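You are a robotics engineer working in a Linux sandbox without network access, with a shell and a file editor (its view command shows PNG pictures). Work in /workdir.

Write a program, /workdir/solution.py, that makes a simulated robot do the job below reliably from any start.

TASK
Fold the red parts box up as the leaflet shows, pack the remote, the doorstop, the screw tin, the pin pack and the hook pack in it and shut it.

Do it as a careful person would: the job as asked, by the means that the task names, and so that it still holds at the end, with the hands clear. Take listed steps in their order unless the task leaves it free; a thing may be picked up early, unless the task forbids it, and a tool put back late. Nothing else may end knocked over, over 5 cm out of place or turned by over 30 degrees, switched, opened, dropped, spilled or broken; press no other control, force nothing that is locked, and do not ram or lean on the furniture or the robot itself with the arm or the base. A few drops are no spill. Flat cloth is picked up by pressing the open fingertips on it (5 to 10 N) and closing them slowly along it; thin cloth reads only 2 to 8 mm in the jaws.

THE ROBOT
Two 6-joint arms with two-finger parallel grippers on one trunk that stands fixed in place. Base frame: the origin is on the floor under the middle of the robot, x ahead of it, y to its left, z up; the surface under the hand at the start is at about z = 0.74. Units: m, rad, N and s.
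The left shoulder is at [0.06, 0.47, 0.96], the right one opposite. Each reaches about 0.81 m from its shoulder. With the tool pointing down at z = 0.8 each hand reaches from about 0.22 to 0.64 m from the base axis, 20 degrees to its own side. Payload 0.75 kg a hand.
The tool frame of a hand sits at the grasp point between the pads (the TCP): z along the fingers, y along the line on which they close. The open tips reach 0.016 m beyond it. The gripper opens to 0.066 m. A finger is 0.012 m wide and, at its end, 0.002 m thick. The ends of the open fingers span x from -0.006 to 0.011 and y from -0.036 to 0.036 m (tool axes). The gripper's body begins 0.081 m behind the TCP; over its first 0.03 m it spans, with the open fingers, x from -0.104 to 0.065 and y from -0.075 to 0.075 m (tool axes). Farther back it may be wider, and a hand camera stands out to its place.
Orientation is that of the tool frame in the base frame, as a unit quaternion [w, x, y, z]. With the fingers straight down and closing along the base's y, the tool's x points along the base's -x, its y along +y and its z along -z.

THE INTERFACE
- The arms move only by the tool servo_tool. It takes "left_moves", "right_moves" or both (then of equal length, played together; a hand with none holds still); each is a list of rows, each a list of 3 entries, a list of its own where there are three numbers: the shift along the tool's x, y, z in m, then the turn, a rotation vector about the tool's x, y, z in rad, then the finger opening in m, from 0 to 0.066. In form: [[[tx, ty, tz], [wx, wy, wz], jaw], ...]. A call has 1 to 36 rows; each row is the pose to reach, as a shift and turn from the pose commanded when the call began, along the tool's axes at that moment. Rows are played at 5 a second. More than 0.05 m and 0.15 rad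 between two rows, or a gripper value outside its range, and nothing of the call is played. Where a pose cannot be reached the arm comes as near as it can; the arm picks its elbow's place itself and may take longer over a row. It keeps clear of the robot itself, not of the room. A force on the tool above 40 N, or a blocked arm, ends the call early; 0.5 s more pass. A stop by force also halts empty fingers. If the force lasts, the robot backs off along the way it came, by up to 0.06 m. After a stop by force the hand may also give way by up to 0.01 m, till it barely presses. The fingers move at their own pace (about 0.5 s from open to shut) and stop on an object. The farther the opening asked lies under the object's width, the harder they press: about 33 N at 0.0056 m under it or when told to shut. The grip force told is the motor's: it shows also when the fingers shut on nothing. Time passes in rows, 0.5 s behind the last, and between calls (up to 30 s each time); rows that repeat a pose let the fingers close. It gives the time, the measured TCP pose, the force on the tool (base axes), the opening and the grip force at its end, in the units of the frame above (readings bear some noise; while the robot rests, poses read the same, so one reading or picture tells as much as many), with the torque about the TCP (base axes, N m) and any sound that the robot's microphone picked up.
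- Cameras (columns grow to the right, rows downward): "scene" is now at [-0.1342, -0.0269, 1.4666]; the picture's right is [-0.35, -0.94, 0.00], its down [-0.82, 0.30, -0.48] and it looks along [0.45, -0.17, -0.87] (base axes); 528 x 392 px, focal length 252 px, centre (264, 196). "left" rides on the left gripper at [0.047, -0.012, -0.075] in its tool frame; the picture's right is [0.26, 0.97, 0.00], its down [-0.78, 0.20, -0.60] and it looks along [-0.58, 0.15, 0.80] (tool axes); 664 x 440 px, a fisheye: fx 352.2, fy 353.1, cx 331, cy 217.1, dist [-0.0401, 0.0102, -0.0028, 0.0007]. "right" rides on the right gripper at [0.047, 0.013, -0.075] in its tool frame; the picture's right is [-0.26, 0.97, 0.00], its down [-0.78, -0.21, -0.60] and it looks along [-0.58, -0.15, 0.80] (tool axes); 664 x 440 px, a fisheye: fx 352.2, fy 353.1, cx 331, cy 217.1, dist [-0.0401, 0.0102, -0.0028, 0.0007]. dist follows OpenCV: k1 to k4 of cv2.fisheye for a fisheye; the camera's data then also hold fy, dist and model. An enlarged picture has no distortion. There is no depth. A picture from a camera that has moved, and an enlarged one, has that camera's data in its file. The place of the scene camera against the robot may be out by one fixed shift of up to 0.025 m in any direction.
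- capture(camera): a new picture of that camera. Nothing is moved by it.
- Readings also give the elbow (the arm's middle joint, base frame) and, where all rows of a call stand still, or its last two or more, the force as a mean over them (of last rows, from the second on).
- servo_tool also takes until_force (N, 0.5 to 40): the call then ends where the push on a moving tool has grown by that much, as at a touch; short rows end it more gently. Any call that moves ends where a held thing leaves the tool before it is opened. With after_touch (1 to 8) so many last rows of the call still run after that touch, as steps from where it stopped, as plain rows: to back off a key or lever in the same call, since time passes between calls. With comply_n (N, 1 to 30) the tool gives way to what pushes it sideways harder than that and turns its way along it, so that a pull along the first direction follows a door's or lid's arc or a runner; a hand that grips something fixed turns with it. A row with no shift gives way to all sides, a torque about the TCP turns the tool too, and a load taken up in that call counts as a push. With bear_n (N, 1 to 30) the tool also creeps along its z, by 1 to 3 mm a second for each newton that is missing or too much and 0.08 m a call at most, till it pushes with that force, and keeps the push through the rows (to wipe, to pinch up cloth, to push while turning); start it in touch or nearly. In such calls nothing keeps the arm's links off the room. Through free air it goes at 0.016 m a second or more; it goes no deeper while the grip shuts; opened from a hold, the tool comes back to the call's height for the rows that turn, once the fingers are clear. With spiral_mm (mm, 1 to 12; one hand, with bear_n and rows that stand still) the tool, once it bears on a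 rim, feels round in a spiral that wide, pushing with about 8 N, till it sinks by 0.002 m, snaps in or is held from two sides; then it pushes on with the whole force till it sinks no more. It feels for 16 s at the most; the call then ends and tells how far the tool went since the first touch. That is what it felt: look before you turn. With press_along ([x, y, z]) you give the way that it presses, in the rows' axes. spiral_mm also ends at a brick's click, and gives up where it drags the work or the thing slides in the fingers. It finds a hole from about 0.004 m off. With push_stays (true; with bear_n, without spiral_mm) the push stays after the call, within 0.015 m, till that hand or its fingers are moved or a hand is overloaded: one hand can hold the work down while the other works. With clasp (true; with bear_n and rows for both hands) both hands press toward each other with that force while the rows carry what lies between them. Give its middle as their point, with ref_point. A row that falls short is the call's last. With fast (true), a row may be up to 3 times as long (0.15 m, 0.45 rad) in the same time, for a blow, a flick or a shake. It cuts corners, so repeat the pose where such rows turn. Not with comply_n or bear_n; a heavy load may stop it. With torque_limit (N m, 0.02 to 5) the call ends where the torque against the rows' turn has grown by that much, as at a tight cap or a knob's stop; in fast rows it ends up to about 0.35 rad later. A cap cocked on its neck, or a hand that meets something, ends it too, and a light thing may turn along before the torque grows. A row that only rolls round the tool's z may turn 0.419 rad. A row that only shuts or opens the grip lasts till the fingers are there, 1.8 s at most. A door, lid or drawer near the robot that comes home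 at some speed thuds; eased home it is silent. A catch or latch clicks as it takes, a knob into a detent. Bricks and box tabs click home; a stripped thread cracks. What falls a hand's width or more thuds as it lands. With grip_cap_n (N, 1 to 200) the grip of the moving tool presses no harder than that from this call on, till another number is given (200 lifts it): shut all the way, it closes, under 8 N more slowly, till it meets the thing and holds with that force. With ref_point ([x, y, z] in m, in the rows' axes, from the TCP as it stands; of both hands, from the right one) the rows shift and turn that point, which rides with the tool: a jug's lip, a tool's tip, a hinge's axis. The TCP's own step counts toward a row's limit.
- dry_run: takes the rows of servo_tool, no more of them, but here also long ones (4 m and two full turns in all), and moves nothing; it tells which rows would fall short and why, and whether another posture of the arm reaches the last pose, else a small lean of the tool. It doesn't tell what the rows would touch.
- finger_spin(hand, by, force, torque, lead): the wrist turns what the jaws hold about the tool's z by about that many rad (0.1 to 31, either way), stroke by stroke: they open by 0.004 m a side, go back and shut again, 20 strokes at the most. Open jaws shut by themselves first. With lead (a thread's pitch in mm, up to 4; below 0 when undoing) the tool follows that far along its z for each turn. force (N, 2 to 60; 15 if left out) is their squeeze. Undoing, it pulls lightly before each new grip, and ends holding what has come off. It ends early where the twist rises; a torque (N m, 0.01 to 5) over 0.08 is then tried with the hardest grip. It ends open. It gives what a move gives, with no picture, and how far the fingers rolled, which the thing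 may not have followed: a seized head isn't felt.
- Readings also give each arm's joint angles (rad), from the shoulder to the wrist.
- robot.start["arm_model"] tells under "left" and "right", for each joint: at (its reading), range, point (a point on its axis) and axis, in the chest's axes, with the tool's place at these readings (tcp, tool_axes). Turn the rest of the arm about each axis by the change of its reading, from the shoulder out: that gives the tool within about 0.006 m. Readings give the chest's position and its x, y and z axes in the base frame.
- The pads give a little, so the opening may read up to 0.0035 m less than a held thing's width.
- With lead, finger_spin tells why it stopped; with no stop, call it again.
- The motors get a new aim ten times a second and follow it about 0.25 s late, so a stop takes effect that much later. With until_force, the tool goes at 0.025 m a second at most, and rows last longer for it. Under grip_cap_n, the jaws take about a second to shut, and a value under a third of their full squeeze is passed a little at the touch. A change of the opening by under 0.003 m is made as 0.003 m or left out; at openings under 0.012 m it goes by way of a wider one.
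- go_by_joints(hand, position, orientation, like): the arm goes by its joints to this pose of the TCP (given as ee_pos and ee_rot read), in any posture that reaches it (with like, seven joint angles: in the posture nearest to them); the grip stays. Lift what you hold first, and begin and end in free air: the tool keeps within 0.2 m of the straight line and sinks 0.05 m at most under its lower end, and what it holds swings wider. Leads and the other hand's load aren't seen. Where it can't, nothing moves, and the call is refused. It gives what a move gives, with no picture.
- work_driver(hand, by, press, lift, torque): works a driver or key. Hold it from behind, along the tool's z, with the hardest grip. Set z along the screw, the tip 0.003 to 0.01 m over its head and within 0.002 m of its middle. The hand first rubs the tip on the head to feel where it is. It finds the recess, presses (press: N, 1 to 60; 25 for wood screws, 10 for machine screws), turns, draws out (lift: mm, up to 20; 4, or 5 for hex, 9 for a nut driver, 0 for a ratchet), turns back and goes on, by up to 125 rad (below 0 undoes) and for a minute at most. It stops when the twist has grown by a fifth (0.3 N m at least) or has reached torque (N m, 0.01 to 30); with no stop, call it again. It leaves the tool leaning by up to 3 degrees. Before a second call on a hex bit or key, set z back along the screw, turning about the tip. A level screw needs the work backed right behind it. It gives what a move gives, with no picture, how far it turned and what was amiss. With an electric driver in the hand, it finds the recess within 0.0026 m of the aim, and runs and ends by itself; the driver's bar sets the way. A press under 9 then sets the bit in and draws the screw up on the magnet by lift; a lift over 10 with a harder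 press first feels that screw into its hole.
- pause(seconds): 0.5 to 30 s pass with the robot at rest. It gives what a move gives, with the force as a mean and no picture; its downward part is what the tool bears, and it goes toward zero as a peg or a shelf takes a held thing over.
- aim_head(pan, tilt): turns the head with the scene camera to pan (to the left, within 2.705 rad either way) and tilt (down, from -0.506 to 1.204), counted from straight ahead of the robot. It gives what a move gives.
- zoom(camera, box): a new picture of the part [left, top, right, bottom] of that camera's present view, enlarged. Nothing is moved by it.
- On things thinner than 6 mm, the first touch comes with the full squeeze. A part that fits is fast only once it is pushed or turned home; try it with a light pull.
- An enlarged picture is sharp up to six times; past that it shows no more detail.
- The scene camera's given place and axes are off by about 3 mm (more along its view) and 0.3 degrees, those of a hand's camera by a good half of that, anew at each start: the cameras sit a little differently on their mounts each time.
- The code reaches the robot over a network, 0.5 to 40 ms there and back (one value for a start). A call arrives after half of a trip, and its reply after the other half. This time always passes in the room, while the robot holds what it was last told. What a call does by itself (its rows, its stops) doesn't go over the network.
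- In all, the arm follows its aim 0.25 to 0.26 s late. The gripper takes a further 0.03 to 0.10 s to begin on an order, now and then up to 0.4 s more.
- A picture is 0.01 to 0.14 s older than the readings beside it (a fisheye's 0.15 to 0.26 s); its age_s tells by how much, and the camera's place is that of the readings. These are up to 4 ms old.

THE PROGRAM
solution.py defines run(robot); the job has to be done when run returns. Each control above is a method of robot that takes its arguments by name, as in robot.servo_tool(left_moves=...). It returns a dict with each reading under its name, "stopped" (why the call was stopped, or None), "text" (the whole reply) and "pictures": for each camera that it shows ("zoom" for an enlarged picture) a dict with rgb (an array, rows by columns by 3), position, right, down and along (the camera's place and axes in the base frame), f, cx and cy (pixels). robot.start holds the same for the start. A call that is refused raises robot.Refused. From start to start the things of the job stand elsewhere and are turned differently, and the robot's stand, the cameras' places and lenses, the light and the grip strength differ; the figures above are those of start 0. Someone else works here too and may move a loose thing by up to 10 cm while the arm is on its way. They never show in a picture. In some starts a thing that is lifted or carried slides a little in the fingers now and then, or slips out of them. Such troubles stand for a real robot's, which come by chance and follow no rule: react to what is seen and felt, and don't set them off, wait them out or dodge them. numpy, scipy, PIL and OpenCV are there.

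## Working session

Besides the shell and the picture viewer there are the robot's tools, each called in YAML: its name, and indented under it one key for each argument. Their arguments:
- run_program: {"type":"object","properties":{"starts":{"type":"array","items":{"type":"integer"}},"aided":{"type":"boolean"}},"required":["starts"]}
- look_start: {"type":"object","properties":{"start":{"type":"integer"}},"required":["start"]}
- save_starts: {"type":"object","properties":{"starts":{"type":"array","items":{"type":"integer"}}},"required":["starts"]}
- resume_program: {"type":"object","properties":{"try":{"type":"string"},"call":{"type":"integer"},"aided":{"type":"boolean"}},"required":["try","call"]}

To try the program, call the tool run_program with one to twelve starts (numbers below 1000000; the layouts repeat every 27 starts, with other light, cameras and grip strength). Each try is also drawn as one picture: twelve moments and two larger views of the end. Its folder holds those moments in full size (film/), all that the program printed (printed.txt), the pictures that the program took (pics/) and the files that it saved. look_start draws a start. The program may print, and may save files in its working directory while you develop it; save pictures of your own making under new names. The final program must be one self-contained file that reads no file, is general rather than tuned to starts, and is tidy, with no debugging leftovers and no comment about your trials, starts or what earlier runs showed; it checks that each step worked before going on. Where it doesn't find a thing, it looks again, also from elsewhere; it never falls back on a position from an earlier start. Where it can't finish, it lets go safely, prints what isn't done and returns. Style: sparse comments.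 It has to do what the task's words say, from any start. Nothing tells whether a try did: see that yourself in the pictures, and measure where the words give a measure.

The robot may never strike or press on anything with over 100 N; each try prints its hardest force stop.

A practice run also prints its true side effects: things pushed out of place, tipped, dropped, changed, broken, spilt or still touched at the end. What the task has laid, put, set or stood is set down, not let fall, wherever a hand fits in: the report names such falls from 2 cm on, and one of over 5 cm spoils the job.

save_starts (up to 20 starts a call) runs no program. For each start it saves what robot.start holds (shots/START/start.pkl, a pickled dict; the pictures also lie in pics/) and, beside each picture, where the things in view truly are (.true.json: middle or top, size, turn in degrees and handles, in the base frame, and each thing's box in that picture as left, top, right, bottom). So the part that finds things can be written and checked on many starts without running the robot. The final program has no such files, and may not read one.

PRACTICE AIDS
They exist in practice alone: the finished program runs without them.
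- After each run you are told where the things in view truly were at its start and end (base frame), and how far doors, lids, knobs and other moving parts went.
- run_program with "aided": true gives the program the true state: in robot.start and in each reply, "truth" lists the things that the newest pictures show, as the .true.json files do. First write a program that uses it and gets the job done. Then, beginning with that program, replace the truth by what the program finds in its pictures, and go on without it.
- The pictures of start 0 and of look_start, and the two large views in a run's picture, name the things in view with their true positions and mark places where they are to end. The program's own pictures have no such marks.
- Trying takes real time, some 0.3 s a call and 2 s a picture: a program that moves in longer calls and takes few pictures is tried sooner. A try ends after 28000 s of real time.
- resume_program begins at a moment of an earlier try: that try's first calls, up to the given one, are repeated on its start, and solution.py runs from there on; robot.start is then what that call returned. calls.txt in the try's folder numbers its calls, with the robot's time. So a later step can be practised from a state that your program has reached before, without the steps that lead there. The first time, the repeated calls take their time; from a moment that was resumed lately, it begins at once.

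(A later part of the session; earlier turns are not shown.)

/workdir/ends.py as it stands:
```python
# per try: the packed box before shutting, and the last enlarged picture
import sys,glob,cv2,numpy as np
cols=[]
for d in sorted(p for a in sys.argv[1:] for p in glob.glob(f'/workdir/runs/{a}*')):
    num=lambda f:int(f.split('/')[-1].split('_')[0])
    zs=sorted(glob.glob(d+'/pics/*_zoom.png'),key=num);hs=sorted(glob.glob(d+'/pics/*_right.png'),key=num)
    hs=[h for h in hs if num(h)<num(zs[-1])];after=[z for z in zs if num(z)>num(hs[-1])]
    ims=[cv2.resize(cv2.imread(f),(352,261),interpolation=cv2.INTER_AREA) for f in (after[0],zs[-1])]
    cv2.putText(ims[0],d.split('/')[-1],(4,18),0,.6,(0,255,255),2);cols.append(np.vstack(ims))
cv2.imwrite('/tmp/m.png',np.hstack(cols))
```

View /tmp/m.png

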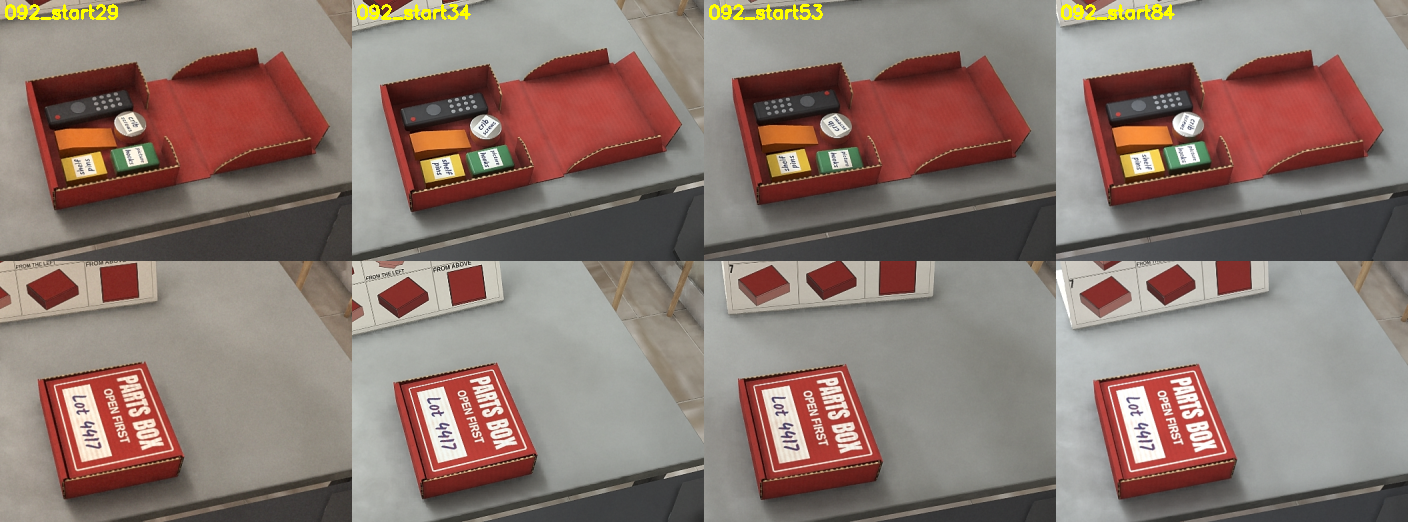

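run_program:
  starts: [55,59,62,66]

```text
start 55: the program ran to its end; ended at 1336 s after 810 calls; force stops 0; side effects: none; picture: runs/093_start55/film.png
truly, at the start (base frame, m): red parts box middle [0.421, -0.171, 0.741], turned 146.0 degrees; remote middle [0.349, 0.106, 0.749], turned -80.0 degrees; red parts box inside top [0.42, -0.173, 0.743], turned 146.0 degrees; doorstop middle [0.366, 0.253, 0.751], turned -11.0 degrees; screw tin middle [0.544, 0.226, 0.75], turned 69.0 degrees; pin pack middle [0.647, 0.15, 0.75], turned -155.0 degrees; hook pack middle [0.522, 0.112, 0.75], turned -173.0 degrees; top hub middle [0.33, 0.34, 0.756], turned 90.0 degrees; new brake middle [0.44, 0.34, 0.756], turned 90.0 degrees; red parts box right side middle [0.314, -0.1, 0.741], turned to 0.0 degrees (shut 90.0, open 0.0); narrow film roll middle [0.54, 0.34, 0.79], turned 90.0 degrees; red parts box right front ear middle [0.38, -0.002, 0.741], turned to -0.0 degrees (shut 90.0, open 0.0); tension knob middle [0.33, 0.43, 0.752], turned 90.0 degrees; red parts box right back ear middle [0.249, -0.198, 0.741], turned to 0.0 degrees (shut 90.0, open 0.0); red parts box front wall middle [0.486, -0.073, 0.741], turned to -0.0 degrees (shut 90.0, open 0.0); red parts box wall top middle [0.503, -0.048, 0.741], turned to -0.0 degrees (shut 90.0, open 0.0)
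truly, at the end (base frame, m): red parts box inside top [0.383, -0.183, 0.743], turned 179.0 degrees; hook pack middle [0.329, -0.221, 0.753], turned 180.0 degrees; tension knob middle [0.33, 0.43, 0.752], turned 90.0 degrees; top hub middle [0.33, 0.34, 0.756], turned 90.0 degrees; worn brake middle [0.33, 0.525, 0.756], turned 90.0 degrees; new brake middle [0.44, 0.34, 0.756], turned 90.0 degrees; film dispenser stand middle [0.455, 0.475, 0.817], turned -90.0 degrees; narrow film roll middle [0.54, 0.34, 0.79], turned 90.0 degrees
truly, parts that move: red parts box right side turns from 90 (shut) to 0 (open) degrees: 0 at the start, 0 to 139.9 on the way, 88.6 at the end; red parts box right front ear turns from 90 (shut) to 0 (open) degrees: -0 at the start, -10.9 to 149.9 on the way, 89.6 at the end; red parts box right back ear turns from 90 (shut) to 0 (open) degrees: 0 at the start, -10.8 to 155.8 on the way, 89.8 at the end; red parts box front wall turns from 90 (shut) to 0 (open) degrees: -0 at the start, -1.7 to 91 on the way, 89.6 at the end; red parts box wall top turns from 90 (shut) to 0 (open) degrees: -0 at the start, -0.2 to 80.4 on the way, 78.9 at the end; red parts box back wall turns from 90 (shut) to 0 (open) degrees: -0 at the start, -0.9 to 90.5 on the way, 88.6 at the end; red parts box inner wall turns from 90 (shut) to 0 (open) degrees: -0 at the start, -0 to 154.7 on the way, 100.2 at the end; red parts box lid flap turns from 90 (shut) to 0 (open) degrees: 0 at the start, 0 to 118.7 on the way, 86.6 at the end

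start 59: the program ran to its end; ended at 1451 s after 881 calls; force stops 1, the hardest at 40 N; side effects: none; picture: runs/093_start59/film.png
truly, at the start (base frame, m): red parts box middle [0.387, -0.352, 0.741], turned -169.0 degrees; remote middle [0.373, -0.018, 0.749], turned -76.0 degrees; red parts box inside top [0.387, -0.354, 0.743], turned -169.0 degrees; doorstop middle [0.292, 0.101, 0.751], turned -26.0 degrees; screw tin middle [0.396, 0.118, 0.75], turned 8.0 degrees; pin pack middle [0.521, 0.053, 0.75], turned -105.0 degrees; hook pack middle [0.604, -0.049, 0.75], turned 8.0 degrees; red parts box front wall middle [0.365, -0.236, 0.741], turned to -0.0 degrees (shut 90.0, open 0.0); red parts box left side middle [0.513, -0.328, 0.741], turned to 0.0 degrees (shut 90.0, open 0.0); red parts box wall top middle [0.359, -0.206, 0.741], turned to -0.0 degrees (shut 90.0, open 0.0); red parts box left front ear middle [0.491, -0.212, 0.741], turned to -0.0 degrees (shut 90.0, open 0.0); red parts box inner wall middle [0.353, -0.178, 0.741], turned to -0.0 degrees (shut 90.0, open 0.0); box leaflet middle [0.676, -0.326, 0.873], turned -86.0 degrees; red parts box back wall middle [0.409, -0.468, 0.741], turned to -0.0 degrees (shut 90.0, open 0.0); red parts box right side middle [0.261, -0.376, 0.741], turned to 0.0 degrees (shut 90.0, open 0.0); red parts box right front ear middle [0.239, -0.261, 0.741], turned to -0.0 degrees (shut 90.0, open 0.0)
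truly, at the end (base frame, m): red parts box middle [0.396, -0.18, 0.741], turned 179.0 degrees; red parts box inside top [0.396, -0.181, 0.743], turned 179.0 degrees; hook pack middle [0.341, -0.216, 0.753], turned -1.0 degrees; worn brake middle [0.28, 0.375, 0.756], turned 90.0 degrees; tension knob middle [0.28, 0.28, 0.752], turned 90.0 degrees; film dispenser stand middle [0.405, 0.325, 0.817], turned -90.0 degrees; scrap tray middle [0.43, 0.478, 0.754], turned -90.0 degrees; top hub middle [0.28, 0.19, 0.756], turned 90.0 degrees; new brake middle [0.39, 0.19, 0.756], turned 90.0 degrees
truly, parts that move: red parts box front wall turns from 90 (shut) to 0 (open) degrees: -0 at the start, -2 to 92.7 on the way, 89.6 at the end; red parts box left side turns from 90 (shut) to 0 (open) degrees: 0 at the start, 0 to 140.1 on the way, 89.5 at the end; red parts box wall top turns from 90 (shut) to 0 (open) degrees: -0 at the start, -0.1 to 80.3 on the way, 78.9 at the end; red parts box left front ear turns from 90 (shut) to 0 (open) degrees: -0 at the start, -11.3 to 149.7 on the way, 89.6 at the end; red parts box inner wall turns from 90 (shut) to 0 (open) degrees: -0 at the start, -0 to 154.8 on the way, 100.2 at the end; red parts box back wall turns from 90 (shut) to 0 (open) degrees: -0 at the start, -1 to 90.4 on the way, 87.6 at the end; red parts box right side turns from 90 (shut) to 0 (open) degrees: 0 at the start, 0 to 145.7 on the way, 88.6 at the end; red parts box right front ear turns from 90 (shut) to 0 (open) degrees: -0 at the start, -26.1 to 149.4 on the way, 89.6 at the end

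start 62: the program ran to its end; ended at 1691 s after 1060 calls; force stops 4, the hardest at 40 N; side effects: none; picture: runs/093_start62/film.png
truly, at the start (base frame, m): red parts box middle [0.431, -0.198, 0.741], turned -151.0 degrees; remote middle [0.495, 0.168, 0.749], turned -168.0 degrees; red parts box inside top [0.432, -0.2, 0.743], turned -151.0 degrees; doorstop middle [0.315, 0.222, 0.751], turned -153.0 degrees; screw tin middle [0.641, 0.222, 0.75], turned -142.0 degrees; pin pack middle [0.587, 0.133, 0.75], turned -142.0 degrees; hook pack middle [0.357, 0.132, 0.75], turned 75.0 degrees; red parts box front wall middle [0.373, -0.095, 0.741], turned to -0.0 degrees (shut 90.0, open 0.0); red parts box wall top middle [0.359, -0.069, 0.741], turned to -0.0 degrees (shut 90.0, open 0.0); red parts box inner wall middle [0.345, -0.043, 0.741], turned to -0.0 degrees (shut 90.0, open 0.0); red parts box right front ear middle [0.262, -0.158, 0.741], turned to -0.0 degrees (shut 90.0, open 0.0); top hub middle [0.33, 0.34, 0.756], turned 90.0 degrees; red parts box right side middle [0.319, -0.261, 0.741], turned to 0.0 degrees (shut 90.0, open 0.0); new brake middle [0.44, 0.34, 0.756], turned 90.0 degrees; red parts box left front ear middle [0.486, -0.033, 0.741], turned to -0.0 degrees (shut 90.0, open 0.0); narrow film roll middle [0.54, 0.34, 0.79], turned 90.0 degrees
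truly, at the end (base frame, m): red parts box middle [0.388, -0.171, 0.741], turned -180.0 degrees; red parts box inside top [0.388, -0.172, 0.743], turned -180.0 degrees; hook pack middle [0.335, -0.209, 0.753], turned 1.0 degrees; tension knob middle [0.33, 0.43, 0.752], turned 90.0 degrees; top hub middle [0.33, 0.34, 0.756], turned 90.0 degrees; worn brake middle [0.33, 0.525, 0.756], turned 90.0 degrees; new brake middle [0.44, 0.34, 0.756], turned 90.0 degrees; film dispenser stand middle [0.455, 0.475, 0.817], turned -90.0 degrees; narrow film roll middle [0.54, 0.34, 0.79], turned 90.0 degrees
truly, parts that move: red parts box front wall turns from 90 (shut) to 0 (open) degrees: -0 at the start, -2.2 to 93.6 on the way, 89.6 at the end; red parts box wall top turns from 90 (shut) to 0 (open) degrees: -0 at the start, -0.2 to 79.9 on the way, 78.5 at the end; red parts box inner wall turns from 90 (shut) to 0 (open) degrees: -0 at the start, -0 to 155.3 on the way, 100.5 at the end; red parts box right front ear turns from 90 (shut) to 0 (open) degrees: -0 at the start, -5.2 to 150.6 on the way, 89.6 at the end; red parts box right side turns from 90 (shut) to 0 (open) degrees: 0 at the start, 0 to 137.1 on the way, 88.6 at the end; red parts box left front ear turns from 90 (shut) to 0 (open) degrees: -0 at the start, -15.1 to 149.9 on the way, 89.6 at the end; red parts box left side turns from 90 (shut) to 0 (open) degrees: 0 at the start, 0 to 141.7 on the way, 89.5 at the end; red parts box back wall turns from 90 (shut) to 0 (open) degrees: -0 at the start, -1 to 90.4 on the way, 88.9 at the end

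start 66: the program ran to its end; ended at 1306 s after 778 calls; force stops 0; side effects: none; picture: runs/093_start66/film.png
truly, at the start (base frame, m): red parts box middle [0.418, -0.252, 0.741], turned -163.0 degrees; remote middle [0.297, 0.019, 0.749], turned 177.0 degrees; red parts box inside top [0.419, -0.254, 0.743], turned -163.0 degrees; doorstop middle [0.416, 0.183, 0.751], turned 86.0 degrees; screw tin middle [0.432, 0.058, 0.75], turned -60.0 degrees; pin pack middle [0.627, 0.17, 0.75], turned 33.0 degrees; hook pack middle [0.594, -0.039, 0.75], turned 46.0 degrees; red parts box front wall middle [0.384, -0.139, 0.741], turned to -0.0 degrees (shut 90.0, open 0.0); top hub middle [0.33, 0.29, 0.756], turned 90.0 degrees; red parts box inner wall middle [0.367, -0.082, 0.741], turned to -0.0 degrees (shut 90.0, open 0.0); red parts box wall top middle [0.376, -0.11, 0.741], turned to -0.0 degrees (shut 90.0, open 0.0); red parts box right front ear middle [0.262, -0.177, 0.741], turned to -0.0 degrees (shut 90.0, open 0.0); red parts box right side middle [0.295, -0.289, 0.741], turned to 0.0 degrees (shut 90.0, open 0.0); new brake middle [0.44, 0.29, 0.756], turned 90.0 degrees; red parts box left front ear middle [0.507, -0.103, 0.741], turned to -0.0 degrees (shut 90.0, open 0.0); red parts box left side middle [0.541, -0.216, 0.741], turned to 0.0 degrees (shut 90.0, open 0.0)
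truly, at the end (base frame, m): red parts box middle [0.382, -0.175, 0.741], turned -179.0 degrees; red parts box inside top [0.382, -0.177, 0.743], turned -179.0 degrees; screw tin middle [0.387, -0.229, 0.753], turned -8.0 degrees; hook pack middle [0.328, -0.216, 0.753], turned 1.0 degrees; tension knob middle [0.33, 0.38, 0.752], turned 90.0 degrees; worn brake middle [0.33, 0.475, 0.756], turned 90.0 degrees; top hub middle [0.33, 0.29, 0.756], turned 90.0 degrees; film dispenser stand middle [0.455, 0.425, 0.817], turned -90.0 degrees; new brake middle [0.44, 0.29, 0.756], turned 90.0 degrees
truly, parts that move: red parts box front wall turns from 90 (shut) to 0 (open) degrees: -0 at the start, -1.2 to 92.5 on the way, 89.6 at the end; red parts box inner wall turns from 90 (shut) to 0 (open) degrees: -0 at the start, -0 to 154.7 on the way, 99.8 at the end; red parts box wall top turns from 90 (shut) to 0 (open) degrees: -0 at the start, -0.1 to 80.3 on the way, 79.3 at the end; red parts box right front ear turns from 90 (shut) to 0 (open) degrees: -0 at the start, -7 to 149.2 on the way, 89.8 at the end; red parts box right side turns from 90 (shut) to 0 (open) degrees: 0 at the start, 0 to 137.8 on the way, 88.6 at the end; red parts box left front ear turns from 90 (shut) to 0 (open) degrees: -0 at the start, -14.6 to 149.5 on the way, 89.6 at the end; red parts box left side turns from 90 (shut) to 0 (open) degrees: 0 at the start, 0 to 141.7 on the way, 89.4 at the end; red parts box back wall turns from 90 (shut) to 0 (open) degrees: -0 at the start, -1.2 to 90.5 on the way, 88.2 at the end
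```

```bash
cd /workdir; for d in runs/093_*; do echo $d: "$(cat $d/printed.txt)"; done; python3 ends.py 093; cmp solution.py dev/final_v3.py && echo same; ls runs/093_start62; head -5 runs/093_start62/calls.txt | cut -c1-200
```

```text
runs/093_start55: 
runs/093_start59: 
runs/093_start62: 
runs/093_start66: 
same
calls.txt
film
film.png
pics
printed.txt
solution.py
1 1.6 s go_by_joints
2 4.0 s go_by_joints
3 5.1 s aim_head
4 5.2 s capture
5 5.8 s zoom
```

View /tmp/m.png

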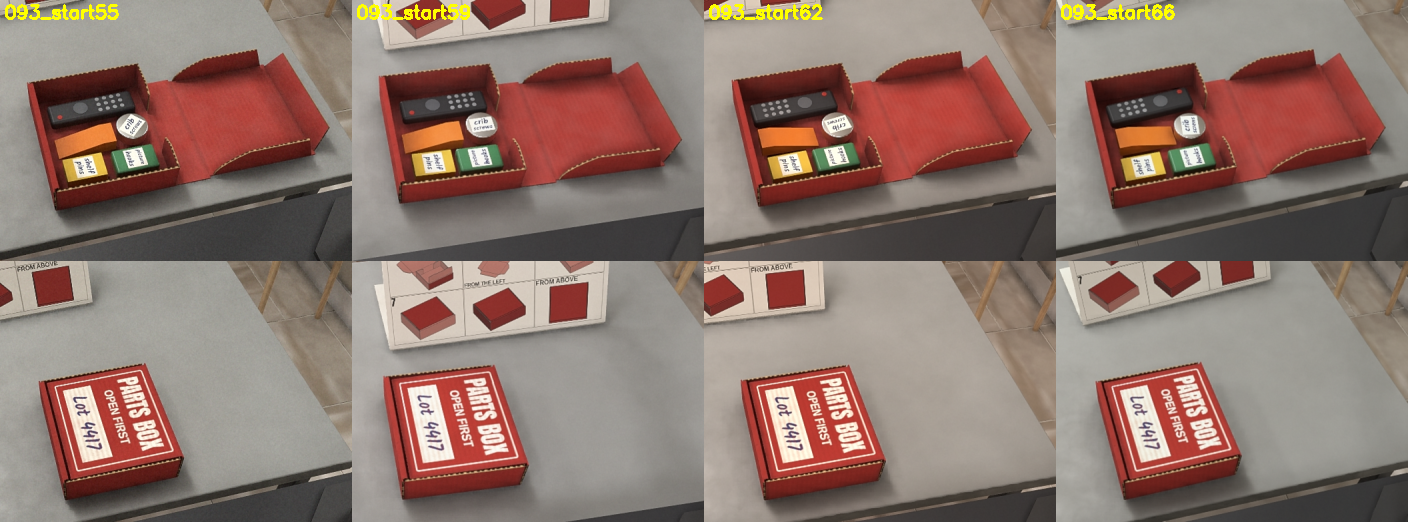

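View /workdir/runs/093_start62/film.png

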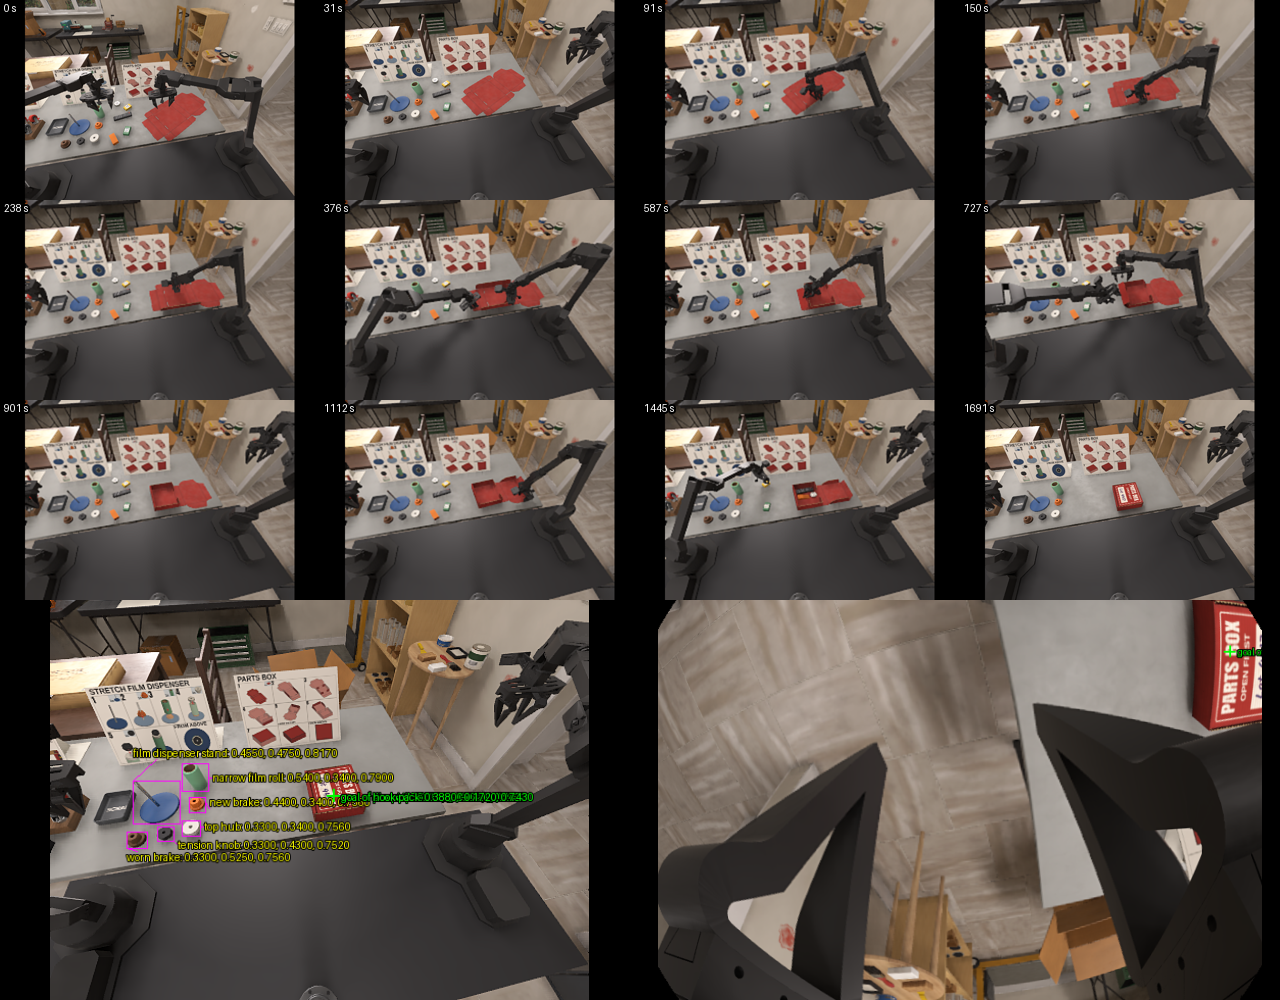

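```bash
cd /workdir && cmp solution.py runs/093_start62/solution.py && cmp solution.py runs/091_start51/solution.py && echo "same file as tried"; grep -nE "^\s*#|^import|^from" solution.py; echo; grep -niE "dbg|truth|trial|earlier run|layout|start [0-9]|open\(|pickle|imwrite|np\.load" solution.py; echo "--- calls kinds"; for d in runs/09[123]_*; do python3 - "$d" <<'EOF'
import sys,glob
d=sys.argv[1];L=[l.split() for l in open(d+'/calls.txt')]
num=lambda f:int(f.split('/')[-1].split('_')[0])
t={int(l[0]):float(l[1]) for l in L if l and l[0].isdigit()}
hs=sorted(glob.glob(d+'/pics/*_right.png')+glob.glob(d+'/pics/*_left.png'),key=num)
print(d,len(L),'calls; hand pictures',len(hs),'; extra words:',{' '.join(l[4:]) for l in L if len(l)>4})
EOF
done
```

```text
same file as tried
1:import contextlib
2:import itertools
3:import re
5:import cv2
6:import numpy as np
7:from scipy import ndimage
8:from scipy.spatial.transform import Rotation
172:# Joint offsets, tool shift and turn, base shift and turn, sag under gravity.
473:# The blank's frame: origin under the middle of its floor, y toward the front wall, z up.
870:        # The print on the lid's outside counts as red.
882:        # A panel seen face on looks alike over a wide range; the expected angle then decides.
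911:# Length, width and height; a thing's frame lies under its middle, with x along its length.
1068:# Angle to which a crease is folded, and where it then comes to rest.
1884:# Where the box is kept: while it lies flat, while its front is pressed home, and after that.

--- calls kinds
runs/091_start46 833 calls; hand pictures 41 ; extra words: set()
runs/091_start51 826 calls; hand pictures 35 ; extra words: set()
runs/091_start54 944 calls; hand pictures 44 ; extra words: set()
runs/091_start60 832 calls; hand pictures 37 ; extra words: set()
runs/092_start29 820 calls; hand pictures 37 ; extra words: set()
runs/092_start34 835 calls; hand pictures 39 ; extra words: set()
runs/092_start53 961 calls; hand pictures 44 ; extra words: set()
runs/092_start84 815 calls; hand pictures 35 ; extra words: set()
runs/093_start55 810 calls; hand pictures 39 ; extra words: set()
runs/093_start59 881 calls; hand pictures 37 ; extra words: set()
runs/093_start62 1060 calls; hand pictures 42 ; extra words: set()
runs/093_start66 778 calls; hand pictures 35 ; extra words: set()
```

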